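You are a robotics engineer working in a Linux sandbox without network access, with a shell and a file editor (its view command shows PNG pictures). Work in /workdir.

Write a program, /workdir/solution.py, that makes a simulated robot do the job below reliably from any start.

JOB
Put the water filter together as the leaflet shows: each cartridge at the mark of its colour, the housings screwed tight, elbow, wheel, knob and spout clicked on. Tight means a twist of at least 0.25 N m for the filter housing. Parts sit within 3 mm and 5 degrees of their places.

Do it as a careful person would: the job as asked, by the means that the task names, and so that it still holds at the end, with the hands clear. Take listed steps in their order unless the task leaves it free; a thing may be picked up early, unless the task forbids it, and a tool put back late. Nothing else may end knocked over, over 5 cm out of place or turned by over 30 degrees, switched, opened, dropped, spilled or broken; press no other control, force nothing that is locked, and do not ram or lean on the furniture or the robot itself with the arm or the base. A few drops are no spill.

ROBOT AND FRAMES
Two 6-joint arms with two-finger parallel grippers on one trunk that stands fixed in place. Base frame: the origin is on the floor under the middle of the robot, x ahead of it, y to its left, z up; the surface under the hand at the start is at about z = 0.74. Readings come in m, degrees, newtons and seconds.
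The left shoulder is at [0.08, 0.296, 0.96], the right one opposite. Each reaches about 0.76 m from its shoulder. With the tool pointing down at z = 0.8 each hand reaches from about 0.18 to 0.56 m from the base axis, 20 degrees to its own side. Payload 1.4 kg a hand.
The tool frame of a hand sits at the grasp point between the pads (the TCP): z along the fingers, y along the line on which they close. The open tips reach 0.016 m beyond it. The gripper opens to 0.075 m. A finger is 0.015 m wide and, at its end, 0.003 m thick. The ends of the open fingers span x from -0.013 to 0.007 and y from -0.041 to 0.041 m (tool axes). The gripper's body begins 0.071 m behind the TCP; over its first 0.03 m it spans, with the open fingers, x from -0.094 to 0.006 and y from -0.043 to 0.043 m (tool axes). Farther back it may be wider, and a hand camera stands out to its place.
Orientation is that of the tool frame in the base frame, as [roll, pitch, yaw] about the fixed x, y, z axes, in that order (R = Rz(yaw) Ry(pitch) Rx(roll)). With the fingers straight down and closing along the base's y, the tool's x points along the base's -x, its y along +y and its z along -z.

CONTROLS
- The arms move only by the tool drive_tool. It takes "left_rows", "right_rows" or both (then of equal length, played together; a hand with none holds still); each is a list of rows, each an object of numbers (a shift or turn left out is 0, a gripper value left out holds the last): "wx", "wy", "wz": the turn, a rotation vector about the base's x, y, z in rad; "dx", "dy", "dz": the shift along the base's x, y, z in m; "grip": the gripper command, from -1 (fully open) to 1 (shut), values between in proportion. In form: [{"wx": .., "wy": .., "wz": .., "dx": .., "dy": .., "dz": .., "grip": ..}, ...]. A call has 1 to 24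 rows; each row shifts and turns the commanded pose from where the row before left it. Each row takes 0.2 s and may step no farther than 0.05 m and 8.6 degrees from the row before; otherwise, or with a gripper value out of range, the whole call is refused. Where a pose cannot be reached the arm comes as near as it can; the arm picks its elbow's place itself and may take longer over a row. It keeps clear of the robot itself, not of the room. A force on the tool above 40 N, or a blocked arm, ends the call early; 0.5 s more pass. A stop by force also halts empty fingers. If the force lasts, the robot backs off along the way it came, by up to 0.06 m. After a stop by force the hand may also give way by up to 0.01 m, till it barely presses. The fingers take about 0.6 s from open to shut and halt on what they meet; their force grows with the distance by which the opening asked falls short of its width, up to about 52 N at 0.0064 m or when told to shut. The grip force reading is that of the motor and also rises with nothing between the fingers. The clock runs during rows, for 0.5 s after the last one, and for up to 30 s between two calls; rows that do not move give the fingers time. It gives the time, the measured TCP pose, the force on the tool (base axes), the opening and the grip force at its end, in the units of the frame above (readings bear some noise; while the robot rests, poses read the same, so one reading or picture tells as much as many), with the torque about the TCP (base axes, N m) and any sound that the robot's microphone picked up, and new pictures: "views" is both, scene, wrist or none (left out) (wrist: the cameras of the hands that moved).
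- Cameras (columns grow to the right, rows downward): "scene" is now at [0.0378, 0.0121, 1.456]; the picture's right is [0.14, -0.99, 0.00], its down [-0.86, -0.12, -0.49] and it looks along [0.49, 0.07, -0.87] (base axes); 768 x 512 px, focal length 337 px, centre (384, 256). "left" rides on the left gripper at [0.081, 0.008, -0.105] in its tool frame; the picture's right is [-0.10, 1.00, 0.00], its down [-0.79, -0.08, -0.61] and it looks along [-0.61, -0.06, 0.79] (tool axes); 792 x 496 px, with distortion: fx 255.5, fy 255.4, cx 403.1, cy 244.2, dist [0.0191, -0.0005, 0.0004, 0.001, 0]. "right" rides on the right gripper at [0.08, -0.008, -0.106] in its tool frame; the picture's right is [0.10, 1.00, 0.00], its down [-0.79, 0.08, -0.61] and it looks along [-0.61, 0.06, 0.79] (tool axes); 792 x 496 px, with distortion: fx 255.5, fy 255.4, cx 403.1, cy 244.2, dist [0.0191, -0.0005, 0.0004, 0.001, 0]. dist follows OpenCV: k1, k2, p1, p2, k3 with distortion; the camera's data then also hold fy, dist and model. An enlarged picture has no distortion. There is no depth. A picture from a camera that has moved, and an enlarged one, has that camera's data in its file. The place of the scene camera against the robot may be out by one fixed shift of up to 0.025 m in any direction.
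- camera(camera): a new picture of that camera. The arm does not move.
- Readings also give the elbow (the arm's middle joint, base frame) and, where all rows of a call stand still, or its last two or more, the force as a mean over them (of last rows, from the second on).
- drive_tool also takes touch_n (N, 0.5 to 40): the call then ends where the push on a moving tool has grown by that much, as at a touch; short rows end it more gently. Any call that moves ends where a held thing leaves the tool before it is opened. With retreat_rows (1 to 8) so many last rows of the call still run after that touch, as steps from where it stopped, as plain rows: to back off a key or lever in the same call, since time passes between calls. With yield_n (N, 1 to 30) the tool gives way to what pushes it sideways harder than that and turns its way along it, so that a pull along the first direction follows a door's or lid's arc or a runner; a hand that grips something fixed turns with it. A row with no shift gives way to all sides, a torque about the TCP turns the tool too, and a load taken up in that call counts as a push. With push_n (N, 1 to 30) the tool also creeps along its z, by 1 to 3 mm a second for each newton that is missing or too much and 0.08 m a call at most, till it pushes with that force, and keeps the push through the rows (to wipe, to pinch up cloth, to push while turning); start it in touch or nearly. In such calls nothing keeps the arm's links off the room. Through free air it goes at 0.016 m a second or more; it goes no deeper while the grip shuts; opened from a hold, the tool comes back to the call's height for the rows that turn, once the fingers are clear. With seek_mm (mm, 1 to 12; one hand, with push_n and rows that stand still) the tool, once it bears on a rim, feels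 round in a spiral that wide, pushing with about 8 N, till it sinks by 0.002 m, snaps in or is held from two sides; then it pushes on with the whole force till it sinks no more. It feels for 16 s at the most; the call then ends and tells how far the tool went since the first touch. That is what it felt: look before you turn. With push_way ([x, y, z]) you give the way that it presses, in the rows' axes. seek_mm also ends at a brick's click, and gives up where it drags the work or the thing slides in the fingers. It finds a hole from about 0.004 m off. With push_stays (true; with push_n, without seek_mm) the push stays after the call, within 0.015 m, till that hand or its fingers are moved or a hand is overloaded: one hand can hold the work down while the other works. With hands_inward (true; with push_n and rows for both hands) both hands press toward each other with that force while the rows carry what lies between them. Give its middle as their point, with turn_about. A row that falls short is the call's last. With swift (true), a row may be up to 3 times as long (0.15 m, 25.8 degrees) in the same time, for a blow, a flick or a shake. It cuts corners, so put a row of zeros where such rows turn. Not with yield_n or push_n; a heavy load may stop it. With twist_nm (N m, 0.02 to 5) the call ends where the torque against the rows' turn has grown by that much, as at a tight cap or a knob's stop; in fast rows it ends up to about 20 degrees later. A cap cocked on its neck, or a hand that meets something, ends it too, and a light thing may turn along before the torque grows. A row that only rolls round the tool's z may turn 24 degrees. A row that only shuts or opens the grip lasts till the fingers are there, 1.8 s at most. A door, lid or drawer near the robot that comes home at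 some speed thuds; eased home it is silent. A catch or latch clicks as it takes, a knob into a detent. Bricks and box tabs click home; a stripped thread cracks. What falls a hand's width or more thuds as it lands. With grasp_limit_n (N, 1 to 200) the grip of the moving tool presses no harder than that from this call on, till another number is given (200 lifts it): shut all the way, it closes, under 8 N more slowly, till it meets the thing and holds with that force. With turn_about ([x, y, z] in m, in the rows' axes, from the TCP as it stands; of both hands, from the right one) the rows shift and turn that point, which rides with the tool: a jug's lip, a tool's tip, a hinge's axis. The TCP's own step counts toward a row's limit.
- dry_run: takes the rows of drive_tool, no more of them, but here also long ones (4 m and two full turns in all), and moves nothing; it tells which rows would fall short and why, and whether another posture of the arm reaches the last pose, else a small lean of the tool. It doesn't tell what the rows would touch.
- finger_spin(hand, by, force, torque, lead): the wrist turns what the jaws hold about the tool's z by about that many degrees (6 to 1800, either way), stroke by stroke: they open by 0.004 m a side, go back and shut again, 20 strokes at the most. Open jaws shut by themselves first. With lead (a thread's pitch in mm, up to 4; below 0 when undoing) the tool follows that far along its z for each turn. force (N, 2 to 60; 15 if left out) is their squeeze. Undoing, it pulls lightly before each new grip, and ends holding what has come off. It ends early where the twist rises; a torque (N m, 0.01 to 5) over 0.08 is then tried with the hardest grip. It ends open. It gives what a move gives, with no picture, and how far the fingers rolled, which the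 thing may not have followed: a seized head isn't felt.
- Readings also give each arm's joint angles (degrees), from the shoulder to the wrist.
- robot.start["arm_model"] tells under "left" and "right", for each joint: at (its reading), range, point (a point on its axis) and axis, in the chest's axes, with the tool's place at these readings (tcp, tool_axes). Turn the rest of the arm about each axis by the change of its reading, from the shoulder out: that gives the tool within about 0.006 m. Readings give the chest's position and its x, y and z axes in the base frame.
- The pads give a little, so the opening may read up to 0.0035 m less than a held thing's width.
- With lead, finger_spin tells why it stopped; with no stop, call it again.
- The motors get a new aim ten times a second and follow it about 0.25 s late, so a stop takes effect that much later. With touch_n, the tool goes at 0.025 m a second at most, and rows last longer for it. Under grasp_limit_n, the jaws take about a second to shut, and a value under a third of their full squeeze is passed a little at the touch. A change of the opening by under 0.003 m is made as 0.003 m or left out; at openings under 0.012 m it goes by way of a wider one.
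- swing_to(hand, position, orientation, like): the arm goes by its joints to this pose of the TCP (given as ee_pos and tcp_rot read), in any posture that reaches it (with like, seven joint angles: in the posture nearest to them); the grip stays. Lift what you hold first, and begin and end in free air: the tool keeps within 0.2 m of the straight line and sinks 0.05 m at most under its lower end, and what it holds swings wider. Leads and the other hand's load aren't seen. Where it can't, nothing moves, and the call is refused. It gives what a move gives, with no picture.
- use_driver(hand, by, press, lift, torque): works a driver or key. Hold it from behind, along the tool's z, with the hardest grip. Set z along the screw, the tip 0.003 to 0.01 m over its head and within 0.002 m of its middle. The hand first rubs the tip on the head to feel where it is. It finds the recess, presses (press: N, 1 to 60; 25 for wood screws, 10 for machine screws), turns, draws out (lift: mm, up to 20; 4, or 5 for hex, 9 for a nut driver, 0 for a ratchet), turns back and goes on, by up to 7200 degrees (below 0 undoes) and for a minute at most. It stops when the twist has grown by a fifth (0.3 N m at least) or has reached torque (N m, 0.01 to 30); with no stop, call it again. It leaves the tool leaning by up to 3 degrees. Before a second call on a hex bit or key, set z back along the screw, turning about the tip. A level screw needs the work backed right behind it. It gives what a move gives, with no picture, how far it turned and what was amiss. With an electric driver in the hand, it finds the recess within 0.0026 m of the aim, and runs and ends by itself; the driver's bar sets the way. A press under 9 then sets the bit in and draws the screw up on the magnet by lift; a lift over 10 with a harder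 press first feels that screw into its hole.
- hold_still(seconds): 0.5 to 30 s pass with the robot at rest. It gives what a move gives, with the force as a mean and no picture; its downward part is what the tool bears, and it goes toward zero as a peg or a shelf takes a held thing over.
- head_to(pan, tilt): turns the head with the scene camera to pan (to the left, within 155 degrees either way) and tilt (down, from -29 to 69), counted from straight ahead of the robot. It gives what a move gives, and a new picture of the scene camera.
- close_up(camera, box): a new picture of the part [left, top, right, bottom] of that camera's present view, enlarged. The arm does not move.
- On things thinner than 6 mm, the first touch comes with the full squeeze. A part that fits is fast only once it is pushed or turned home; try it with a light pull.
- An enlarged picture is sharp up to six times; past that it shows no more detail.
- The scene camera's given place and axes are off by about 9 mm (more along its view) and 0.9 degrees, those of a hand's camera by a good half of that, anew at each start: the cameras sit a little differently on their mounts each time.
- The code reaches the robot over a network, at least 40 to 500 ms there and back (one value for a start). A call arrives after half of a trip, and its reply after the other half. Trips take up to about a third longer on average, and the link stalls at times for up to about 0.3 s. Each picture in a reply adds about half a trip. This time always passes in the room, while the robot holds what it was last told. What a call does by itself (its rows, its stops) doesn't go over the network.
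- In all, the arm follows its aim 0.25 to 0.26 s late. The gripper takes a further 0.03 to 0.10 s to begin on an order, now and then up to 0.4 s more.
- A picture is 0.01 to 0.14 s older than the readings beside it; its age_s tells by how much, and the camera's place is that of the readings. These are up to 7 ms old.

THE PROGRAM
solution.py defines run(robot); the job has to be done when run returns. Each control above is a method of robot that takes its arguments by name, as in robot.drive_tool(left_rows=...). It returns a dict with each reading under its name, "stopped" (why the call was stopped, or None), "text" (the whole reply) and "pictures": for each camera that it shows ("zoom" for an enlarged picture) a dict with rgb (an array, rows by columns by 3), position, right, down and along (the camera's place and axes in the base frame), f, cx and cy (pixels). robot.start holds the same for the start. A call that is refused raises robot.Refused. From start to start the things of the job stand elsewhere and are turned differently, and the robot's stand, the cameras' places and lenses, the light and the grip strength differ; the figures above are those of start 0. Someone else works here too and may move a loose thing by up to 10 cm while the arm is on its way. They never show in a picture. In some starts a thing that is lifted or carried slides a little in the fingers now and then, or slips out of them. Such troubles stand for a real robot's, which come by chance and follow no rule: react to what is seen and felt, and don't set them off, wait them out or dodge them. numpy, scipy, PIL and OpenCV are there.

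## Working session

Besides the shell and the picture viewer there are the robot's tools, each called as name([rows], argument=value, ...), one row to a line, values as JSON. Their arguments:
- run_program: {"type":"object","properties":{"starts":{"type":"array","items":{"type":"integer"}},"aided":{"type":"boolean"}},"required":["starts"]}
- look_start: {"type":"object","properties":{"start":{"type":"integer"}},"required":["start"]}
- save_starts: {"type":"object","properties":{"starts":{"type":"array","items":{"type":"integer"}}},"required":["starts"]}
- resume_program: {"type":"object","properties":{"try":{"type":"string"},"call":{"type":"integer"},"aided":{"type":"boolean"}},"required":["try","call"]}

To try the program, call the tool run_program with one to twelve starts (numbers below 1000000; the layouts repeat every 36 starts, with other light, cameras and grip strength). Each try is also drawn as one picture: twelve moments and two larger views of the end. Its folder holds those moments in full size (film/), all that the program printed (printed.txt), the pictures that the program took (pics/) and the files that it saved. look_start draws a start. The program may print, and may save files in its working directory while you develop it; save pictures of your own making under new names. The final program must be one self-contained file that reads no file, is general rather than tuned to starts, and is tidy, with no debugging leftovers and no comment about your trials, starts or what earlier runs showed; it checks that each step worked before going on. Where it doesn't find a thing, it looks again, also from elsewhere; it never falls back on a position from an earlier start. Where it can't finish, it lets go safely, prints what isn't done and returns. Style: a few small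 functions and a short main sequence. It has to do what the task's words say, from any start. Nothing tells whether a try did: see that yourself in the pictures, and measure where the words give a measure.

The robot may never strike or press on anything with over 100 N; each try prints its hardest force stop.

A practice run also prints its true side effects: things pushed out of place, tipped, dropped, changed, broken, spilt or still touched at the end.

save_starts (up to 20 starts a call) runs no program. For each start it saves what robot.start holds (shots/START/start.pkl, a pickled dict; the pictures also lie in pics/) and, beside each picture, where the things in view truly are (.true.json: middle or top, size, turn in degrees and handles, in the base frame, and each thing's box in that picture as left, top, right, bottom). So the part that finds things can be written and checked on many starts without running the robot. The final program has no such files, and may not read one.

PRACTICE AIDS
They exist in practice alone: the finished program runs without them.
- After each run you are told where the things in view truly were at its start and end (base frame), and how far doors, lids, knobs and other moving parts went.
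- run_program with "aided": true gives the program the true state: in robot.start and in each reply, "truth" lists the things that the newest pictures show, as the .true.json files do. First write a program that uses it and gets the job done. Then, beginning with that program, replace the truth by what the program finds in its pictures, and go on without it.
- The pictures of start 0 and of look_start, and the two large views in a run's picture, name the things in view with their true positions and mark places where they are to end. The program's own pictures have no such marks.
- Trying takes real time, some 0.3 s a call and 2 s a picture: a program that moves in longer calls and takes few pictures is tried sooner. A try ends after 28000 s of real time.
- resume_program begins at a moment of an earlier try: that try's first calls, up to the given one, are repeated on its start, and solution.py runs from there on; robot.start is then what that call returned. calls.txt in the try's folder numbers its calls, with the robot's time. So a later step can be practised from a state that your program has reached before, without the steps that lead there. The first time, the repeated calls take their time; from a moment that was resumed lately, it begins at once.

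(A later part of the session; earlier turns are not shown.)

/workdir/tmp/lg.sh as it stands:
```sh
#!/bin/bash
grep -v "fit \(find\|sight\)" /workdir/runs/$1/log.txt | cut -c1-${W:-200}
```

```bash
cd /workdir && cat src/vision.py
```

```text
# ---------------------------------------------------------------- shapes

# An edge's cue is the mix of log colours that is higher on the thing's side of it; ANY takes every contrast.
ANY, LIGHT, DARK, RED, GREEN, BLUE, YELLOW = range(7)
CUES = np.array([[0, 0, 0], [0.6, 0.3, 0.1], [-0.33, -0.34, -0.33], [1, -1, 0], [-0.6, 1.2, -0.6],
                 [-1, 0, 0.7], [1, 0, -1]], np.float32)


class Tube:
    """A solid or hollow cylinder along the z of its frame, sized in mm."""

    def __init__(self, z0, z1, outer, inner=0.0, at=np.eye(4)):
        self.back, (self.z0, self.z1, self.outer, self.inner) = inv(at), np.array([z0, z1, outer, inner]) * MM
        heights = np.linspace(self.z0, self.z1, 2 + int((z1 - z0) / 20))
        rim = rz(circle(12 if outer > 5 else 4))[..., 0] * self.outer
        self.corners = apply(at, np.vstack([rim + z * UP for z in heights]))

    def hides(self, points, eye):
        p = apply(self.back, points)
        d = apply(self.back, eye) - p
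        dz = np.where(np.abs(d[:, 2]) < 1e-9, 1e-9, d[:, 2])
        t = np.sort([(self.z0 + 0.3 * MM - p[:, 2]) / dz, (self.z1 - 0.3 * MM - p[:, 2]) / dz], axis=0).clip(0, 1)
        a, b, c = (d[:, :2] ** 2).sum(1) + 1e-12, (p[:, :2] * d[:, :2]).sum(1), (p[:, :2] ** 2).sum(1)

        def within(r):
            root = np.sqrt(np.maximum(b * b - a * (c - r * r), 0))
            return np.maximum(np.minimum((root - b) / a, t[1]) - np.maximum((-root - b) / a, t[0]), 0)

        hollow = within(self.inner + 0.3 * MM) if self.inner else 0
        return within(self.outer - 0.3 * MM) - hollow > 1e-5

    def distance(self, points):
        p = apply(self.back, points)
        r = np.hypot(p[:, 0], p[:, 1])
        a = np.maximum(r - self.outer, (self.inner or -1) - r)
        b = np.maximum(self.z0 - p[:, 2], p[:, 2] - self.z1)
        return np.hypot(np.maximum(a, 0), np.maximum(b, 0)) + np.minimum(np.maximum(a, b), 0)


class Block:
    """The convex hull of some points given in mm."""

    def __init__(self, corners):
        self.corners = np.array(corners, float) * MM
        self.planes = np.unique(ConvexHull(self.corners).equations.round(6), axis=0)

    def hides(self, points, eye):
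        start = points @ self.planes[:, :3].T + self.planes[:, 3]
        rate = self.planes[:, :3] @ eye + self.planes[:, 3] - start
        t = -start / np.where(np.abs(rate) < 1e-12, 1e-12, rate)
        return np.where(rate < 0, t, 0).max(1) + 1e-4 < np.where(rate >= 0, t, 1).min(1).clip(max=1)

    def distance(self, points):
        return (points @ self.planes[:, :3].T + self.planes[:, 3]).max(1)


def lattice(xs, ys, zs):
    return np.stack(np.meshgrid(xs, ys, zs), -1).reshape(-1, 3)


def box(xs, ys, zs):
    return Block(lattice(xs, ys, zs))


class Shape:
    """The edges that a thing shows, and the solids that hide other edges or stand in a hand's way."""

    def __init__(self, *solids):
        self.rims, self.walls, self.lines, self.solids = [], [], [], list(solids)

    def lathe(self, profile, cue, at=np.eye(4), creases=(), skip=()):
        """A turned surface. Its profile (radius, height in mm) runs upwards on the outside."""
        p = np.array(profile, float) * MM
        normals = unit(np.diff(p, axis=0)[:, ::-1] * [1, -1])
        for i, n in enumerate(normals):
            if n[0] > 0.5 and norm(p[i + 1] - p[i]) > 2.5 * MM:
                self.walls.append((at, p[i], p[i + 1], n, cue))
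            if i and i not in skip:
                self.rims.append((at, p[i], normals[i - 1], n, cue, dict(creases).get(i)))
        return self

    def band(self, radius, height, side, cue):
        """A change of colour round a cylinder; the cue's colour lies above it (side 1) or below (-1)."""
        self.rims.append((np.eye(4), np.array([radius, height]) * MM, np.array([1, side * 1e-3]), np.array([1.0, 0]), None, cue))
        return self

    def line(self, a, b, out, cue, faces=None, rounding=0.0):
        """A straight edge; with two face normals it shows only as an outline."""
        self.lines.append((np.array(a) * MM, np.array(b) * MM, unit(out), cue, faces, rounding * MM))
        return self

    def frame(self, middle, half, inset, cue, side=None, rounding=0.0):
        """The sides of a level rectangle; with side 1 or -1 they are the top or bottom edges of a slab."""
        for out in rz(circle(4))[..., 0]:
            way = np.cross(UP, out)
            at, way = middle + out * (np.abs(out[:2]) @ half), way * (np.abs(way[:2]) @ half - inset)
            self.line(at - way, at + way, out + UP * (side or 0), cue, side and (out, UP * side), rounding)
        return self

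    def corners(self):
        return np.vstack([solid.corners for solid in self.solids])

    def edges(self, eye, pitch):
        """Points about `pitch` (rad) apart on the edges seen from the eye: place, tangent, outward, cue."""
        found = [np.zeros((0, 10))]

        def add(at, p, tangent, out, cue):
            rows = np.empty((len(p), 10))
            rows[:, :3], rows[:, 9] = apply(at, p), cue
            rows[:, 3:6], rows[:, 6:9] = tangent @ at[:3, :3].T, out @ at[:3, :3].T
            found.append(rows)

        def spread(a, b, e):
            n = int(min(60, max(2, norm(unit(a - e) - unit(b - e)) / pitch)))
            return a + (b - a) * ((np.arange(n) + 0.7) / (n + 0.4))[:, None]

        for at, (r, z), n0, n1, cue, crease in self.rims:
            e = apply(inv(at), eye)
            radial = rz(circle(int(min(90, max(10, 5.5 * r / norm(e - z * UP) / pitch)))))[..., 0]
            p, tangent = radial * r + z * UP, radial[:, [1, 0, 2]] * [-1, 1, 0]
            sight = unit(e - p)
            f0, f1 = [(sight * radial).sum(1) * n[0] + sight[:, 2] * n[1] for n in (n0, n1)]
            if cue is not None and n0[0] * n1[1] - n0[1] * n1[0] > 0:
                k = f0 * f1 < 0
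                add(at, p[k], tangent[k], radial[k] * (n0 + n1)[0] + UP * (n0 + n1)[1], cue)
            if crease is not None:
                k = np.minimum(f0, f1) > 0.1
                add(at, p[k], tangent[k], radial[k] * (n1 - n0)[0] + UP * (n1 - n0)[1], crease)
        for at, (r0, z0), (r1, z1), n, cue in self.walls:
            e = apply(inv(at), eye)
            c = (n[0] * r0 - n[1] * (e[2] - z0)) / (n[0] * math.hypot(e[0], e[1]) + 1e-9)
            for t in (bearing(e) + math.acos(c), bearing(e) - math.acos(c)) if abs(c) < 1 else ():
                radial = np.array([math.cos(t), math.sin(t), 0])
                a, b = radial * r0 + z0 * UP, radial * r1 + z1 * UP
                add(at, spread(a, b, e), unit(b - a), radial, cue)
        for a, b, out, cue, faces, rounding in self.lines:
            if faces is None or (faces[0] @ (eye - a)) * (faces[1] @ (eye - a)) < 0:
                n = unit(np.cross(b - a, eye - a)) if rounding else out
                add(np.eye(4), spread(a, b, eye) + n * np.sign(n @ out) * rounding, unit(b - a), out, cue)
        return np.vstack(found)


def hidden(bodies, points, eye):
    """Which points the bodies, a shape and its pose each, hide from the eye."""
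    mask = np.zeros(len(points), bool)
    for shape, T in bodies:
        back = inv(T)
        p, e = apply(back, points), apply(back, eye)
        for solid in shape.solids:
            mask |= solid.hides(p, e)
    return mask


def gaps(bodies, points, reach=0.11):
    """The distance of each point from the nearest body, up to the reach."""
    flat = points.reshape(-1, 3)
    gap = np.full(len(flat), reach)
    for shape, T in bodies:
        corners = apply(T, shape.corners())
        near = np.flatnonzero(((flat > corners.min(0) - reach) & (flat < corners.max(0) + reach)).all(1))
        if len(near):
            p = apply(inv(T), flat[near])
            gap[near] = np.min([gap[near]] + [solid.distance(p) for solid in shape.solids], 0)
    return gap.reshape(points.shape[:-1])


# ---------------------------------------------------------------- fitting shapes to pictures


def camera_pose(picture):
    R = np.array([picture["right"], picture["down"], picture["along"]]).T
    return pose(Rotation.from_matrix(R).as_matrix(), picture["position"])


class Lens:
    """A camera at a pose."""

    def __init__(self, picture, T):
        self.T, self.eye = T, T[:3, 3]
        self.f = np.array([picture["f"], picture.get("fy", picture["f"])])
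        self.centre = np.array([picture["cx"], picture["cy"]]) - 0.5
        self.dist = picture.get("dist", [0] * 4)[:4]
        self.size = np.array(picture["rgb"].shape[1::-1])

    def pixels(self, points):
        p = (np.asarray(points) - self.eye) @ self.T[:3, :3]
        x, y = np.moveaxis(p[..., :2] / np.maximum(p[..., 2:], 1e-4), -1, 0).clip(-3, 3)
        k1, k2, p1, p2 = self.dist
        r = x * x + y * y
        k = 1 + k1 * r + k2 * r * r
        return np.stack([x * k + 2 * p1 * x * y + p2 * (r + 2 * x * x),
                         y * k + p1 * (r + 2 * y * y) + 2 * p2 * x * y], -1) * self.f + self.centre

    def shows(self, points, border=4):
        uv = self.pixels(points)
        return ((uv > border) & (uv < self.size - 1 - border)).all(-1)


class View(Lens):
    """A picture, and the bodies that hid things when it was taken."""

    def __init__(self, picture, T, screens=()):
        super().__init__(picture, T)
        self.picture, self.rgb, self.screens = picture, picture["rgb"], list(screens)
        self.log = np.log(cv2.GaussianBlur(self.rgb.astype(np.float32), (0, 0), 0.9) + 12)

    def behind(self, bodies):
        view = copy.copy(self)
        view.screens = self.screens + bodies
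        return view


def sample(image, uv):
    uv = np.asarray(uv, np.float32)
    return cv2.remap(image, uv[..., 0], uv[..., 1], cv2.INTER_LINEAR, borderMode=cv2.BORDER_REPLICATE)


class Trace:
    """The visible edge points of a shape in a view, and how they move when the shape does."""

    def __init__(self, view, shape, X, pivot, gap=6):
        e = shape.edges(apply(inv(X), view.eye), gap / view.f[0])
        p = apply(X, e[:, :3])
        keep = view.shows(p)
        keep[keep] = ~hidden([(shape, X)] + view.screens, p[keep], view.eye)
        e, p = e[keep], p[keep]
        self.view, self.points, self.cue, self.uv = view, p, e[:, 9].astype(int), view.pixels(p)
        slope = np.stack([view.pixels(p + d) - self.uv for d in np.eye(3) * 1e-5], -1) / 1e-5
        along, out = [np.einsum("nij,nj->ni", slope, e[:, k:k + 3] @ X[:3, :3].T) for k in (3, 6)]
        normal = unit(along[:, ::-1] * [1, -1])
        self.normal = normal * np.where((normal * out).sum(1) < 0, -1, 1)[:, None]
        self.motion = np.concatenate([slope, np.cross((p - pivot)[:, None], slope)], -1)
        self.J = np.einsum("ni,nij->nj", self.normal, self.motion)

    def match(self, reach):
        """For each point the offset (px) of the best edge along its normal, and how clear that edge is."""
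        n = len(self.uv)
        if n == 0:
            return np.zeros(0), np.zeros(0)
        s = np.arange(-math.ceil(reach) - 2, math.ceil(reach) + 2.1, 0.5)
        line = self.uv[:, None] + self.normal[:, None] * s[:, None]
        aside = self.normal[:, None, ::-1] * [1, -1]
        colours = sum(sample(self.view.log, line + aside * k) for k in (-1.5, 0, 1.5)) / 3
        step, s = colours[:, :-4] - colours[:, 4:], s[2:-2]
        strength = np.where(self.cue[:, None] == ANY, norm(step) * 0.6, np.einsum("nsc,nc->ns", step, CUES[self.cue]))
        a, b, c = strength[:, :-2], strength[:, 1:-1], strength[:, 2:]
        clear = np.where((b >= a) & (b > c), np.maximum(b, 0) ** 2 / (b * b + 0.06 ** 2), 0)
        rank = clear * np.maximum(b, 0) ** 0.3 * np.exp(-(s[1:-1] / reach) ** 2)
        best = np.arange(n), rank.argmax(1)
        a, b, c = a[best], b[best], c[best]
        return s[1:-1][best[1]] + (0.25 * (a - c) / np.minimum(a - 2 * b + c, -1e-9)).clip(-0.5, 0.5), clear[best]


def edge_maps(view, kinds, low, high, scale):
    """For each (cue, direction in eighths of a turn) how clear such an edge is at each place of a shrunk crop."""
    crop = cv2.resize(view.log[low[1]:high[1], low[0]:high[0]], None, fx=scale, fy=scale, interpolation=cv2.INTER_AREA)
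    gx, gy = [cv2.Sobel(crop, cv2.CV_32F, *d, scale=0.25) for d in ((1, 0), (0, 1))]
    maps = []
    for cue, k in kinds:
        c, s = math.cos(k * math.pi / 4), math.sin(k * math.pi / 4)
        if cue == ANY:
            across, along = [norm(g) * np.float32(0.6) for g in (gx * c + gy * s, gy * c - gx * s)]
        else:
            x, y = gx @ CUES[cue], gy @ CUES[cue]
            across, along = x * c + y * s, np.abs(y * c - x * s)
        g = np.maximum(across - along * 0.8, 0) ** 2
        maps.append(g / (g + 0.06 ** 2))
    return maps


def search(trace, spread):
    """The step, within about three times the spread, that lays the trace best on edges, and how well it does."""
    rng = np.random.default_rng(0)
    pick = rng.permutation(len(trace.uv))[:220]
    uv, motion = trace.uv[pick], trace.motion[pick] @ spread
    sway = np.median(np.sqrt((motion ** 2).sum((1, 2))))
    scale = min(1.0, max(7 / sway, 70 / np.ptp(uv, axis=0).max().clip(1)))
    low = np.maximum(uv.min(0) - 3 * sway - 8, 0).astype(int)
    high = np.minimum(uv.max(0) + 3 * sway + 8, trace.view.size).astype(int)
    way = np.round(bearing(-trace.normal[pick]) * 4 / math.pi).astype(int) % 8
    kinds, which = np.unique(np.c_[trace.cue[pick], way], axis=0, return_inverse=True)
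    maps = edge_maps(trace.view, kinds, low, high, scale)
    uv, motion = (uv - low + 0.5) * scale, (motion * scale).reshape(-1, 6)
    tries, noise = rng.normal(size=(2500, 6)) * 1.2, 0.45
    for width in (7, 5, 3, 3, 1):
        disc = cv2.getStructuringElement(cv2.MORPH_ELLIPSE, (width, width))
        soft = np.array([cv2.GaussianBlur(cv2.dilate(m, disc), (0, 0), 0.3 * width + 0.5) for m in maps])
        at = (uv + (tries @ motion.T).reshape(len(tries), -1, 2)).astype(np.int32)
        score = soft[which.ravel(), at[..., 1].clip(0, soft.shape[1] - 1), at[..., 0].clip(0, soft.shape[2] - 1)].mean(1)
        best = tries[np.argsort(0.004 * (tries ** 2).sum(1) - score)[:40]]
        tries = np.vstack([best, best.repeat(30, 0) + rng.normal(size=(1200, 6)) * noise])
        noise *= 0.55
    return spread @ best[0], score.max()


def doubt(shifts, turns, axes=np.eye(3)):
    """A spread of poses: so many mm along, and degrees about, the given axes."""
    return np.kron(np.eye(2), axes) * np.r_[np.broadcast_to(shifts, 3) * MM, np.broadcast_to(turns, 3) * DEG]


class Fit:
    """The pose X of a shape that lays its edges on those in the views, near the guess within the spread.

    Its share is the part of the edge points that found an edge in the first view.
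    """

    def __init__(self, shape, guess, views, pivot, spread, rough=True):
        self.X, self.pivot, self.share, self.count = guess, pivot, 0.0, 0
        self.covariance = spread @ spread.T
        prior = np.diag([0.0] * 6 + [1 / (0.1 * MM) ** 2])
        prior[:6, :6] = inv(self.covariance)
        X, step = guess, np.zeros(7)
        for reach in (8, 5, 3, 2, 2):
            traces = [Trace(view, shape, X, pivot) for view in views]
            if len(traces[0].uv) < 12:
                return
            if reach == 8 and rough:
                X = nudged(X, search(traces[0], spread)[0], pivot)
                continue
            offset, clear = np.concatenate([t.match(reach) for t in traces], axis=1)
            # The seventh unknown is by how much all edges lie further out than drawn.
            J = np.vstack([np.c_[t.J, t.view.f[0] / norm(t.points - t.view.eye)] for t in traces])
            away, step[:6] = np.r_[step_between(guess, X, pivot), 0], 0
            for tolerance in (0.6 * reach, 0.4 * reach, 0.3 * reach):
                weight = 0.3 * clear / (1 + ((offset - J @ step) / tolerance) ** 2) ** 2
                covariance = inv(J.T @ (J * weight[:, None]) + prior)
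                step = covariance @ (J.T @ (weight * offset) - prior @ away)
            X = nudged(X, step[:6], pivot)
        self.X, self.covariance, self.count = X, covariance[:6, :6], len(traces[0].uv)
        met = (np.abs(offset - J @ step) < np.hypot(1.3, 0.35 * MM * J[:, 6])) & (clear > 0.3)
        self.share = float(met[:self.count].mean())
```

```bash
cd /workdir && W=200 tmp/lg.sh 036_start341 | grep -v "  fit" | tail -60; echo; W=200 tmp/lg.sh 036_start345 | grep -v "  fit" | tail -50
```

```text
[1215 1587s]   !! drive_tool None {'heard': 'snap'}
[1215 1587s] press 17.5 off [ 1.06 -0.8  -4.16] tilt [ 0.19 -0.24 -0.26] F [-3.5 -1.2 14.5] M [0.05 0.16 0.03] w 28.8
[1217 1590s] relaxed off [-0.55  1.29  0.5 ] tilt [ 1.37 -0.03 -0.52] F [1.9 0.6 1. ] M [0.11 0.2  0.04] w 28.8
[1219 1594s] checkpoint 12 call 1219
[1219 1594s] === STEP 12 spout
[1223 1594s] take spout right h-15 l57 [ 0.  0. 54.]
[1233 1609s] gripped spout 16.799999999999997 err [ 1.7  -0.11 -0.5 ]
[1236 1613s] bring True h-1 l60 [ 0.68 -0.16  0.77]
[1252 1642s] match_turn best -2.0 [(0.62, 16, -2.0, 1.35), (0.93, 28, -1.2, 1.04), (0.88, 16, -1.0, 1.24), (0.19, 58, -2.8, 1.02)] TRUE {}
[1253 1650s] trued TRUE {}
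[1254 1651s]    down 38 [-0.81  0.16 39.26] [-2.7 -0.3  0.5]
[1255 1652s]    down 35 [-1.03 -1.07 33.49] [2.7 1.1 0.8]
[1256 1652s]    down 32 [-0.61  0.05 32.09] [-0.2 -0.1 -0.7]
[1257 1653s]    down 29 [-0.02 -0.23 29.2 ] [-1.4 -0.4  0.3]
[1258 1654s]    down 26 [ 0.17 -0.59 26.21] [-3.2 -1.3  0.3]
[1259 1655s]    down 23 [ 0.28  0.09 22.12] [ 1.3  0.3 -0.1]
[1260 1656s]    down 20 [ 2.09  0.57 22.1 ] [ 1.7 -0.4  0.1]
[1261 1657s]    down 17 [ 2.19  0.43 21.12] [ 0.6 -0.3 -0.3]
[1262 1657s]    down 14 [ 3.79  0.68 20.22] [ 0.8 -0.5  1.3]
[1263 1658s]    down 11 [ 3.99  0.62 18.85] [-1.2 -0.5  0.6]
[1264 1662s]    coaxed [2.31 0.98 5.62] [ 8.5  1.6 -1. ]
[1265 1663s]    relaxed [ 3.95 -1.72  4.57] [ 4.2  1.3 -2.1]
[1266 1667s]    coaxed [ 2.64 -1.85 -1.3 ] [-1.  -0.5  2.7]
[1267 1668s]    relaxed [ 4.26 -0.12  0.81] [-5.4 -0.4  3.1]
[1280 1688s] match_turn best 2.0 [(0.82, 139, 1.9, 0.81), (0.87, 122, 2.1, 1.02), (0.78, 138, 2.4, 0.47), (0.76, 126, 1.1, 0.41)] TRUE {}
[1280 1688s] sight_spout 121.88793872530742 TRUE {}
[1280 1688s] swivel 121.88793872530742 right h56 l75 [ 80.   0. 119.] -110.12261220027325
[1284 1710s] SETBACK Setback('the right arm cannot reach there') ['persist', 'mount', 'plug', 'take_again', 'swivel', 'approach', 'glide']
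[1292 1719s] shifted spout block [-5.26 -0.88 -0.52]
[1293 1719s] shifted spout [ 0.31 -1.06 -0.18]
[1306 1743s] match_turn best 0.0 [(0.92, 98, 0.0, 1.48), (0.9, 168, 0.6, 0.99), (0.9, 51, 0.0, 1.5), (0.73, 126, -0.1, 0.39)] TRUE {}
[1306 1743s] sight_spout 121.24978066786113 TRUE {}
[1306 1743s] swivel 121.24978066786113 right h55 l75 [ 80.   0. 119.] -109.55536059365434
[1310 1764s] SETBACK Setback('the right arm cannot reach there') ['persist', 'mount', 'plug', 'take_again', 'swivel', 'approach', 'glide']
[1319 1773s] shifted spout [ 0.59 -0.69  0.02]
[1331 1795s] match_turn best 0.0 [(0.74, 85, 0.3, 1.0), (0.84, 185, 0.1, 1.16), (0.86, 159, 0.6, 0.84), (0.77, 126, 0.1, 0.39)] TRUE {}
[1331 1795s] sight_spout 121.23714707085175 TRUE {}
[1331 1795s] swivel 121.23714707085175 right h55 l75 [ 80.   0. 119.] -109.544130729646
[1335 1818s] SETBACK Setback('the right arm cannot reach there') ['persist', 'mount', 'plug', 'take_again', 'swivel', 'approach', 'glide']
[1344 1826s] shifted spout [ 0.57 -0.81  0.06]
[1357 1851s] match_turn best 0.0 [(0.71, 129, 0.7, 0.72), (0.92, 166, 0.2, 1.29), (0.79, 109, 0.7, 0.53), (0.74, 126, -0.0, 0.38)] TRUE {}
[1357 1851s] sight_spout 121.6480625759237 TRUE {}
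[1357 1851s] swivel 121.6480625759237 right h55 l75 [ 80.   0. 119.] -109.90938895637663
[1361 1874s] SETBACK Setback('the right arm cannot reach there') ['persist', 'mount', 'plug', 'take_again', 'swivel', 'approach', 'glide']
[1370 1882s] shifted spout [ 0.35 -1.14 -0.42]
[1382 1908s] match_turn best -2.0 [(0.8, 142, -1.5, 0.77), (0.52, 117, -1.5, 0.63), (0.83, 161, -1.2, 0.96), (0.75, 126, -0.4, 0.39)] TRUE {}
[1382 1908s] sight_spout 119.84702765474589 TRUE {}
[1382 1908s] swivel 119.84702765474589 right h54 l75 [ 80.   0. 119.] -108.30846902644079
[1386 1930s] SETBACK Setback('the right arm cannot reach there') ['persist', 'mount', 'plug', 'take_again', 'swivel', 'approach', 'glide']
[1395 1938s] shifted spout [ 1.27 -0.38  0.37]
[1406 1962s] match_turn best 0.0 [(0.69, 111, 0.9, 0.96), (0.67, 134, 1.3, 0.4), (0.8, 178, 0.5, 1.28), (0.74, 126, 0.2, 0.38)] TRUE {}
[1406 1962s] sight_spout 121.55451822848224 TRUE {}
[1406 1962s] swivel 121.55451822848224 right h55 l75 [ 80.   0. 119.] -109.82623842531754
[1410 1985s] SETBACK Setback('the right arm cannot reach there') ['persist', 'mount', 'plug', 'take_again', 'swivel', 'approach', 'glide']
[1419 1994s] shifted spout [ 0.52 -0.99 -0.22]
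[1431 2018s] match_turn best 0.0 [(0.73, 135, 0.8, 0.62), (0.83, 121, 0.7, 0.79), (0.82, 144, -0.0, 1.43), (0.75, 126, -0.0, 0.39)] TRUE {}
[1431 2018s] sight_spout 121.59215803498195 TRUE {}
[1431 2018s] swivel 121.59215803498195 right h55 l75 [ 80.   0. 119.] -109.85969603109508
[1435 2040s] SETBACK Setback('the right arm cannot reach there') ['persist', 'mount', 'plug', 'take_again', 'swivel', 'approach', 'glide']
[1441 2049s] cpu 254.956035646

[910 1364s]    down 25 [ 2.17  1.4  27.12] [-0.8  0.7  0.9]
[911 1365s]    down 22 [ 0.5   0.29 25.14] [-0.7 -0.2  0.5]
[912 1366s]    down 19 [-0.9  -0.26 21.68] [0.1 0.3 1. ]
[913 1367s]    down 16 [-0.64 -0.86 18.9 ] [-1.2 -0.5  0.3]
[914 1368s]    down 13 [-1.04 -1.19 15.21] [-1.5 -0.4  0.1]
[915 1368s]    down 10 [ 0.34  0.78 12.81] [-0.8 -2.8  1.6]
[916 1369s]    down 7 [0.89 0.33 9.31] [-1.  -0.1  1.1]
[917 1370s]    down 4 [-0.09  0.31  7.23] [ 0.  -0.3  1.1]
[918 1371s]    down 1 [-0.25  0.32  4.35] [-1.2 -1.8  1.5]
[919 1372s]    down -2 [-0.19 -0.34  2.87] [-1.2  0.3  1.8]
[920 1373s]    down -5 [-0.06 -0.56  2.8 ] [-1.  -0.9  2.7]
[921 1373s]    down -8 [ 0.39 -1.92  2.57] [ 1.  -0.6  3.4]
[925 1378s] take elbow left h90 l15 [ 7.25  0.   25.  ]
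[935 1393s] gripped elbow 32.199999999999996 err [-0.21  0.5   0.36]
[938 1397s] bring True h-3 l15 [0.57 0.33 0.77]
[943 1405s]    down 41 [-0.22 -0.24 37.58] [5.9 1.  0.1]
[944 1405s]    down 38 [ 0.13  0.06 36.18] [ 0.   0.2 -0.8]
[945 1406s]    down 35 [-1.33 -0.54 30.69] [ 1.7  0.3 -0.5]
[946 1407s]    down 32 [ 0.4  -0.34 30.88] [ 6.6  1.2 -0.5]
[947 1408s]    down 29 [-1.3  -0.25 26.39] [ 0.6  0.  -0.2]
[948 1409s]    down 26 [ 1.14 -0.45 27.17] [-1.9  0.   0. ]
[949 1410s]    down 23 [ 0.15 -0.26 21.88] [2.9 0.3 0.7]
[950 1411s]    down 20 [ 0.65  2.03 19.77] [7.6 0.1 0.1]
[951 1412s]    down 17 [-0.85  0.03 14.49] [1.5 1.1 0.1]
[952 1413s]    down 14 [ 0.37  0.13 15.08] [-1.5  0.5 -0.8]
[953 1414s]    down 11 [ 1.07 -0.17 12.78] [-1.  -0.1  1.2]
[954 1415s]    down 8 [ 0.09 -0.71 10.19] [-6.3 -0.5  0.1]
[955 1416s]    down 5 [-0.38 -0.52  5.8 ] [-7.4 -0.7 -0.4]
[956 1417s]    down 2 [-0.14  0.18  2.8 ] [ 2.3  0.6 -0.8]
[957 1418s]    down -1 [ 0.41 -0.36  1.8 ] [5.3 1.1 1.5]
[958 1418s]    down -4 [ 0.09 -0.22  0.8 ] [-2.2  0.3  2.6]
[959 1419s]    down -7 [ 0.2  -0.26  0.8 ] [-0.6  0.3  1.3]
[960 1420s] press 7.0 off [-0.49 -0.92 -0.29] tilt [-0.25  0.04 -0.03] F [-3.4 -0.2  5.9] M [-0.01  0.   -0.03] w 32.2
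[961 1421s] press 8.5 off [-0.78 -1.09 -0.59] tilt [-0.35  0.03 -0.03] F [-2.1 -0.3  7.3] M [ 0.   -0.01 -0.05] w 32.2
[962 1422s] press 10.0 off [-1.93 -1.38 -1.08] tilt [-0.58  0.3   0.04] F [-5.2 -0.4  9.6] M [-0.03 -0.05  0.05] w 32.2
[963 1423s] press 11.5 off [-1.61 -1.2  -0.97] tilt [-0.29  0.43 -0.03] F [ 1.9  0.9 11.7] M [-0.08  0.06 -0.01] w 32.2
[964 1424s] press 13.0 off [-1.31 -1.09 -1.27] tilt [-0.49  0.41 -0.13] F [ 2.3 -0.5 12. ] M [-0.08  0.04  0.02] w 32.2
[965 1425s] press 14.5 off [-0.76 -1.47 -2.06] tilt [-0.5   0.51 -0.1 ] F [-4.3  0.  13.7] M [-0.1  -0.04 -0.05] w 32.2
[966 1426s]   !! drive_tool None {'heard': 'snap'}
[966 1426s] press 16.0 off [-1.22 -1.96 -3.16] tilt [-0.6   0.5  -0.11] F [-1.7 -0.2 14.9] M [-0.32  0.11  0.03] w 32.2
[968 1428s]   !! drive_tool None {'heard': 'pop'}
[968 1428s] relaxed off [-1.58 -0.14  1.4 ] tilt [-0.76  0.09 -0.01] F [ 0.8  0.3 -0.4] M [ 0.01 -0.01 -0.02] w 32.2
[970 1432s] SETBACK Setback('the elbow does not sit fast') ['persist', 'mount', 'plug']
[982 1440s] SETBACK Setback('no hand gets at the elbow') ['persist', 'mount', 'plug', 'take_again', 'best_hold']
[992 1440s] SETBACK Setback('no hand gets at the elbow') ['persist', 'mount', 'plug', 'take_again', 'best_hold']
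[1002 1440s] SETBACK Setback('no hand gets at the elbow') ['persist', 'mount', 'plug', 'take_again', 'best_hold']
[1012 1440s] SETBACK Setback('no hand gets at the elbow') ['persist', 'mount', 'plug', 'take_again', 'best_hold']
[1022 1440s] SETBACK Setback('no hand gets at the elbow') ['persist', 'mount', 'plug', 'take_again', 'best_hold']
[1032 1440s] SETBACK Setback('no hand gets at the elbow') ['persist', 'mount', 'plug', 'take_again', 'best_hold']
[1036 1440s] cpu 158.479490449
```

```bash
cd /workdir && for f in runs/03[0-6]_start*/log.txt; do if grep -q "pop" $f; then echo "== $f"; grep -v "  fit" $f | grep -B3 -A2 "pop" | cut -c1-170; fi; done
```

```text
== runs/030_start217/log.txt
[915 1445s] press 13.0 off [-1.45  0.96 -4.43] tilt [ 0.3   1.15 -0.52] F [-2.1  0.8 11.1] M [ 0.13 -0.03  0.06] w 32.6
[916 1446s]   !! drive_tool None {'heard': 'snap'}
[916 1446s] press 14.5 off [-1.54  0.8  -5.05] tilt [ 0.5   1.1  -0.52] F [-4.2  2.6 11.5] M [0.19 0.16 0.13] w 32.6
[917 1448s]   !! drive_tool None {'heard': 'pop'}
[917 1448s] relaxed off [-1.45 -0.21  0.67] tilt [-0.14  0.85 -0.02] F [ 2.1 -2.6 -1.7] M [-0.02 -0.06 -0.04] w 32.6
[918 1449s]   !! drive_tool None {'heard': 'snap'}
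== runs/030_start222/log.txt
[899 1194s] press 17.5 off [-4.14 -0.59 -5.72] tilt [ 0.74  0.95 -0.97] F [-7.1  6.9 14.4] M [0.33 0.04 0.12] w 32.6
[900 1194s]   !! drive_tool None {'heard': 'snap'}
[900 1194s] press 19.0 off [-3.44 -0.61 -7.07] tilt [ 0.76  0.86 -0.89] F [-8.   5.1 17. ] M [ 0.41 -0.11  0.12] w 32.6
[901 1197s]   !! drive_tool None {'heard': 'pop'}
[901 1197s] relaxed off [-0.26 -2.29  0.03] tilt [-0.36  0.12 -0.32] F [ 1.2 -1.2  0.4] M [ 0.   -0.07  0.03] w 32.6
[902 1198s]   !! drive_tool None {'heard': 'snap'}
== runs/031_start261/log.txt
[227 310s] press 17.5 off [ 0.43  0.45 -2.4 ] tilt [ 0.    0.47 -0.23] F [-5.4  2.9 14.2] M [ 0.11 -0.09  0.09] w 32.2
[228 312s]   !! drive_tool None {'heard': 'snap'}
[228 312s] press 19.0 off [-2.16  1.65 -3.06] tilt [ 0.1   0.53 -0.42] F [-9.   8.5 16.5] M [ 0.11 -0.31  0.  ] w 32.2
[230 315s]   !! drive_tool None {'heard': 'pop'}
[230 315s] relaxed off [-1.25 -0.12  0.13] tilt [-0.59  0.52 -0.12] F [ 1.  -0.8 -0.3] M [-0.03 -0.05 -0.02] w 32.2
[231 316s]   !! drive_tool None {'heard': 'snap'}
== runs/032_start237/log.txt
[1770 2499s] press 16.0 off [-1.8  -1.05 -4.07] tilt [ 0.5  -0.31  0.38] F [-0.8 -3.4 14.2] M [-0.05  0.1   0.03] w 16.8
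[1771 2501s]   !! drive_tool None {'heard': 'snap'}
[1771 2501s] press 17.5 off [-2.66 -0.42 -5.61] tilt [ 0.56 -0.5   0.48] F [-3.8 -5.4 15.2] M [ 0.06  0.11 -0.32] w 16.8
[1773 2504s]   !! drive_tool None {'heard': 'pop'}
[1773 2504s] relaxed off [-2.32 -0.04 -0.14] tilt [0.38 0.21 0.75] F [-2.3 -0.7 -0.5] M [ 0.05 -0.03  0.02] w 16.8
[1774 2505s]   !! drive_tool None {'heard': 'snap'}
== runs/034_start239/log.txt
[1151 1918s] press 14.5 off [ 0.75 -2.11 -2.61] tilt [-0.19 -0.77  0.23] F [ 1.4 -0.6 13.2] M [-0.04 -0.01  0.03] w 16.9
[1152 1919s]   !! drive_tool None {'heard': 'snap'}
[1152 1919s] press 16.0 off [ 0.34 -3.65 -4.12] tilt [-0.79 -0.84 -0.1 ] F [ 2.9 -1.  13.3] M [-0.11  0.28  0.24] w 16.9
[1154 1922s]   !! drive_tool None {'heard': 'pop'}
[1154 1922s] relaxed off [-1.66 -0.66  0.27] tilt [-0.07 -0.08 -0.62] F [-0.5 -0.1  0.1] M [ 0.03 -0.04  0.01] w 16.9
[1155 1924s]   !! drive_tool None {'heard': 'snap'}
== runs/034_start244/log.txt
[1210 1678s] press 14.5 off [-1.37 -0.05 -2.15] tilt [-0.36 -0.3  -0.13] F [-2.2 -0.7 14.6] M [-0.1   0.05 -0.04] w 16.9
[1211 1679s]   !! drive_tool None {'heard': 'snap'}
[1211 1679s] press 16.0 off [-1.38 -0.2  -3.43] tilt [-0.06 -0.4   0.03] F [-4.7 -1.9 16.5] M [ 0.2  -0.02 -0.22] w 16.9
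[1213 1682s]   !! drive_tool None {'heard': 'pop'}
[1213 1682s] relaxed off [-3.87  0.09  0.71] tilt [ 0.32 -0.22  0.79] F [-1.1 -1.3  0.3] M [ 0.04 -0.01  0.04] w 16.9
[1214 1683s]   !! drive_tool None {'heard': 'snap'}
== runs/034_start246/log.txt
[1193 1589s] press 13.0 off [ 1.39 -2.34 -2.11] tilt [ 0.23 -1.47  0.21] F [-3.7 -0.6 12.3] M [ 0.11 -0.07  0.01] w 16.8
[1194 1590s]   !! drive_tool None {'heard': 'snap'}
[1194 1590s] press 14.5 off [ 3.16 -0.75 -3.12] tilt [ 0.05 -1.37 -0.19] F [ 3.3  1.1 14.9] M [-0.21  0.21  0.08] w 16.8
[1196 1592s]   !! drive_tool None {'heard': 'pop'}
[1196 1592s] relaxed off [-1.34  0.2   0.38] tilt [ 0.35 -0.66 -0.06] F [2.1 2.7 0.6] M [0.04 0.01 0.  ] w 16.8
[1197 1594s]   !! drive_tool None {'heard': 'snap'}
== runs/036_start332/log.txt
[1071 1995s] press 14.5 off [ 1.07 -4.65 -4.21] tilt [-1.55 -0.22 -0.25] F [ 0.  -0.2 15.1] M [ 0.03  0.04 -0.03] w 16.9
[1072 1996s]   !! drive_tool None {'heard': 'snap'}
[1072 1996s] press 16.0 off [ 1.2  -4.7  -5.23] tilt [-1.37 -0.43 -0.21] F [ 1.6 -1.8 16.2] M [-0.09  0.31  0.28] w 16.9
[1074 2000s]   !! drive_tool None {'heard': 'pop'}
[1074 2000s] relaxed off [-0.5  -1.67  0.02] tilt [-0.62  0.38 -0.07] F [-0.2 -0.3  0.6] M [ 0.01 -0.01  0.05] w 16.9
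[1075 2001s]   !! drive_tool None {'heard': 'snap'}
== runs/036_start345/log.txt
[965 1425s] press 14.5 off [-0.76 -1.47 -2.06] tilt [-0.5   0.51 -0.1 ] F [-4.3  0.  13.7] M [-0.1  -0.04 -0.05] w 32.2
[966 1426s]   !! drive_tool None {'heard': 'snap'}
[966 1426s] press 16.0 off [-1.22 -1.96 -3.16] tilt [-0.6   0.5  -0.11] F [-1.7 -0.2 14.9] M [-0.32  0.11  0.03] w 32.2
[968 1428s]   !! drive_tool None {'heard': 'pop'}
[968 1428s] relaxed off [-1.58 -0.14  1.4 ] tilt [-0.76  0.09 -0.01] F [ 0.8  0.3 -0.4] M [ 0.01 -0.01 -0.02] w 32.2
[970 1432s] SETBACK Setback('the elbow does not sit fast') ['persist', 'mount', 'plug']
== runs/036_start359/log.txt
[1333 2224s] press 13.0 off [ 2.34 -1.1  -3.31] tilt [-0.06 -1.31  0.32] F [ 1.3  0.1 13.8] M [-0.07  0.05 -0.02] w 17.0
[1334 2225s]   !! drive_tool None {'heard': 'snap'}
[1334 2225s] press 14.5 off [ 2.87 -1.45 -4.67] tilt [-0.32 -1.26  0.17] F [-3.4  0.6 13.3] M [-0.12 -0.08 -0.09] w 16.6
[1336 2228s]   !! drive_tool None {'heard': 'pop'}
[1336 2228s] relaxed off [-0.01  0.72  1.5 ] tilt [-0.24 -0.55  0.7 ] F [ 5.5 -1.7  2.6] M [-0.07  0.09  0.06] w 17.0
[1338 2232s] SETBACK Setback('the spout does not sit fast') ['persist', 'mount', 'plug']
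```

```bash
cd /workdir; W=220 tmp/lg.sh 036_start343 | awk -F'[][ ]' '$2>=425 && $2<=470' | cut -c1-220
```

```text
[425 544s] gripped housing 54.3 err [ 0.67 -0.05 -0.06]
[428 548s] bring True h154 l-60 [0.5  0.04 0.79]
[431 558s]   fit look_at_base base share 0.11 n 99 at [527.09 -59.29 740.01] step [8.33 3.58 0.  ] [-0.   -0.    4.98] sd [2.2  0.85 0.1 ]
[432 558s]   fit look_at_base base share 0.70 n 70 at [512.43 -66.4  740.34] step [ 2.18 -2.61  0.22] [-0.06 -0.02  0.06] sd [0.15 0.34 1.21]
[433 558s]   fit look_in_hand housing share 0.77 n 190 at [500.8  39.1 888.4] step [-0.35  0.21 -3.6 ] [ 0.68  1.69 -0.02] sd [0.13 0.12 0.45]
[433 558s]   fit look_in_hand housing share 0.75 n 194 at [500.62  39.54 887.11] step [-0.13  0.07 -4.93] [ 1.11  1.99 -0.04] sd [0.13 0.1  0.44]
[433 558s] bring True h154 l-62 [0.5  0.04 0.79]
[435 561s]   fit look_at_base base share 0.13 n 94 at [526.11 -65.02 740.01] step [6.27 0.66 0.  ] [-0.   -0.    4.27] sd [3.27 1.3  0.1 ]
[436 561s]   fit look_at_base base share 0.46 n 78 at [512.08 -66.44 740.33] step [-0.13  0.02  0.24] [-0.05 -0.02 -0.14] sd [0.16 0.41 1.03]
[436 561s] SETBACK Setback('the base is not where it was') ['persist', 'mount', 'screw', 'stand', 'fetch', 'look_at_base']
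[442 566s]   fit strayed base share 0.10 n 100 at [516.09 -66.03 740.31] step [3.61 0.49 0.31] [-0.23 -0.07 10.13] sd [2.4  1.63 0.97]
[443 566s]   fit strayed base share 0.20 n 100 at [558.32 -46.99 740.03] step [45.89 19.44  0.03] [-0.04  0.   15.46] sd [2.28 2.95 1.  ]
[444 566s]   fit strayed base share 0.11 n 100 at [515.92 -65.7  740.29] step [3.46 0.81 0.28] [-0.2  -0.05 10.08] sd [1.98 1.57 0.97]
[445 566s]   fit strayed seal rest share 1.00 n 93 at [281.16 -60.29 739.76] step [-0.24  1.05 -0.3 ] [-0.05  0.21 -0.12] sd [0.32 0.34 0.97]
[446 566s]   fit strayed spout block share 0.67 n 107 at [ 549.93 -343.38  739.16] step [-0.01  0.16 -0.12] [ 0.09  0.02 -0.  ] sd [0.69 0.51 0.9 ]
[447 566s]   fit strayed housing share 0.88 n 157 at [ 445.9  -560.72  770.5 ] step [-0.08  0.18  0.2 ] [-0.17 -0.02  0.01] sd [0.51 0.7  0.87]
[448 566s]   fit strayed housing share 0.84 n 208 at [ 247.78 -483.72  770.41] step [ 0.06 -0.01  0.21] [-0.04 -0.25 -0.11] sd [0.3  0.57 0.76]
[449 566s]   fit strayed wheel share 0.90 n 60 at [279.78 124.26 739.84] step [ 0.01  0.08 -0.02] [-0.02  0.   -0.  ] sd [0.36 0.24 0.98]
[450 566s]   fit strayed knob share 0.00 n 0 at [ 349.04 -242.17  739.91] step [0. 0. 0.] [-0.  0.  0.] sd [3. 3. 1.]
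[451 566s]   fit strayed spout share 0.82 n 131 at [ 551.99 -343.68  743.59] step [ 0.01  0.04 -0.13] [-0.   -0.11  0.09] sd [0.78 0.59 0.89]
[452 566s]   fit strayed elbow share 0.86 n 58 at [424.05 250.   750.1 ] step [-0.03  0.06  0.04] [ 0.01  0.   -0.06] sd [0.54 0.4  0.97]
[453 566s]   fit strayed base share 0.14 n 98 at [516.27 -67.13 740.37] step [ 3.79 -0.6   0.37] [-0.25 -0.08  9.64] sd [2.44 1.59 0.97]
[454 566s]   fit strayed base share 0.17 n 100 at [560.19 -47.45 740.04] step [47.76 18.98  0.04] [-0.06 -0.01 14.83] sd [2.84 2.54 1.  ]
[455 566s]   fit strayed base share 0.14 n 100 at [516.13 -66.08 740.32] step [3.64 0.44 0.32] [-0.22 -0.09  9.86] sd [1.96 1.53 0.97]
[455 566s] gone ['base'] ['base'] []
```

```bash
cd /workdir && W=200 tmp/lg.sh 036_start329 | grep -n SETBACK; W=200 tmp/lg.sh 036_start329 | grep -B12 "cannot reach" | cut -c1-200; ls runs/036_start343 | awk '/^f04[3-6]/' | head -30
```

```text
497:[733 1265s] SETBACK Setback('the right arm cannot reach there') ['persist', 'mount', 'screw', 'stand', 'hover', 'line_up', 'glide']
510:[748 1278s] SETBACK Setback('the right arm cannot reach there') ['persist', 'mount', 'screw', 'stand', 'hover', 'line_up', 'glide']
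[714 1221s]   fit strayed knob share 0.91 n 68 at [ 403.31 -255.81  739.99] step [ 0.08 -0.04  0.03] [ 0.02 -0.    0.  ] sd [0.51 0.39 0.97]
[715 1221s]   fit strayed spout share 0.73 n 161 at [ 680.87 -282.76  743.41] step [-0.18  0.24 -0.05] [-0.07 -0.12 -0.84] sd [0.98 0.5  0.87]
[716 1221s]   fit strayed elbow share 0.00 n 0 at [661.53 280.87 749.73] step [ 0. -0.  0.] [-0. -0. -0.] sd [3. 3. 1.]
[716 1221s] take housing right h20 l30 [ 0.  0. 76.]
[721 1243s]   fit look housing share 0.87 n 210 at [ 445.23 -399.93  770.79] step [ 0.27 -1.52  0.86] [ 0.13 -0.38  0.35] sd [0.36 0.18 0.29]
[723 1246s]   fit look housing share 0.77 n 206 at [ 444.72 -399.65  770.21] step [-0.51  0.27 -0.45] [-0.04  0.12  0.01] sd [0.35 0.18 0.18]
[725 1251s] gripped housing 54.1 err [-0.83 -0.78  0.09]
[728 1256s] bring True h-94 l-60 [ 0.61 -0.07  0.79]
[731 1265s]   fit look_at_base base share 0.86 n 235 at [592.81   0.26 740.  ] step [-0.01  0.03  0.01] [-0.    0.   -0.02] sd [0.19 0.13 0.1 ]
[732 1265s]   fit look_at_base base share 0.97 n 58 at [593.19  -0.14 740.24] step [ 0.23 -0.43  0.26] [-0.03  0.05 -0.16] sd [0.15 0.14 0.59]
[733 1265s]   fit look_in_hand housing share 0.74 n 170 at [613.06 -72.31 891.08] step [0.04 0.49 0.33] [ 0.24  0.1  -0.  ] sd [0.09 0.17 0.39]
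[733 1265s]   fit look_in_hand housing share 0.74 n 172 at [612.99 -72.56 891.08] step [0.02 0.44 0.32] [ 0.09  0.14 -0.  ] sd [0.09 0.17 0.42]
[733 1265s] SETBACK Setback('the right arm cannot reach there') ['persist', 'mount', 'screw', 'stand', 'hover', 'line_up', 'glide']
[738 1271s]   fit strayed base share 0.89 n 235 at [592.62   0.21 740.23] step [-0.56  0.37 -0.01] [-0.03  0.03  0.13] sd [0.42 0.14 0.53]
[739 1271s]   fit strayed seal rest share 1.00 n 132 at [405.31  34.29 739.81] step [ 0.15  1.1  -0.06] [0.06 0.43 0.03] sd [0.44 0.41 0.88]
[740 1271s]   fit strayed spout block share 0.79 n 127 at [ 677.1  -282.18  739.42] step [ 0.32 -0.09 -0.14] [ 0.01  0.02 -0.  ] sd [0.82 0.39 0.88]
[741 1271s]   fit strayed wheel share 0.95 n 55 at [431.91 315.67 740.01] step [ 0.13  0.02 -0.01] [ 0.02 -0.03 -0.  ] sd [0.55 0.46 0.97]
[742 1271s]   fit strayed knob share 0.87 n 68 at [ 403.36 -255.77  739.99] step [ 0.13 -0.    0.03] [ 0.06 -0.01  0.01] sd [0.52 0.4  0.97]
[743 1271s]   fit strayed spout share 0.69 n 71 at [ 680.68 -282.67  743.48] step [ 0.26 -0.07  0.03] [ 0.01  0.01 -0.14] sd [1.6  1.   0.96]
[744 1271s]   fit strayed elbow share 0.90 n 69 at [661.56 281.13 749.81] step [0.12 0.12 0.06] [-0.01 -0.04  0.54] sd [0.84 0.42 0.95]
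[744 1271s] bring True h-95 l-60 [ 0.61 -0.07  0.79]
[746 1278s]   fit look_at_base base share 0.89 n 235 at [592.79   0.25 740.  ] step [-0.2   0.45  0.01] [-0.    0.    0.16] sd [0.19 0.13 0.1 ]
[747 1278s]   fit look_at_base base share 0.98 n 54 at [591.47  -0.08 739.85] step [-1.47 -0.37 -0.15] [-0.03  0.1  -0.2 ] sd [0.17 0.14 0.6 ]
[748 1278s]   fit look_in_hand housing share 0.77 n 170 at [613.91 -69.5  891.11] step [0.02 0.47 0.29] [ 0.22  0.13 -0.  ] sd [0.09 0.18 0.39]
[748 1278s]   fit look_in_hand housing share 0.69 n 174 at [614.36 -70.79 891.32] step [0.08 0.18 0.47] [-0.53 -0.17 -0.  ] sd [0.09 0.19 0.42]
[748 1278s] SETBACK Setback('the right arm cannot reach there') ['persist', 'mount', 'screw', 'stand', 'hover', 'line_up', 'glide']
f0431_look_at_base_base.jpg
f0432_look_at_base_base.jpg
f0433_look_in_hand_housing.jpg
f0435_look_at_base_base.jpg
f0436_look_at_base_base.jpg
f0436_whole_left.jpg
f0437_whole_right.jpg
f0438_whole_scene.jpg
f0442_strayed_base.jpg
f0443_strayed_base.jpg
f0444_strayed_base.jpg
f0450_strayed_knob.jpg
f0453_strayed_base.jpg
f0454_strayed_base.jpg
f0455_strayed_base.jpg
f0460_find_base.jpg
f0468_find_base.jpg
```

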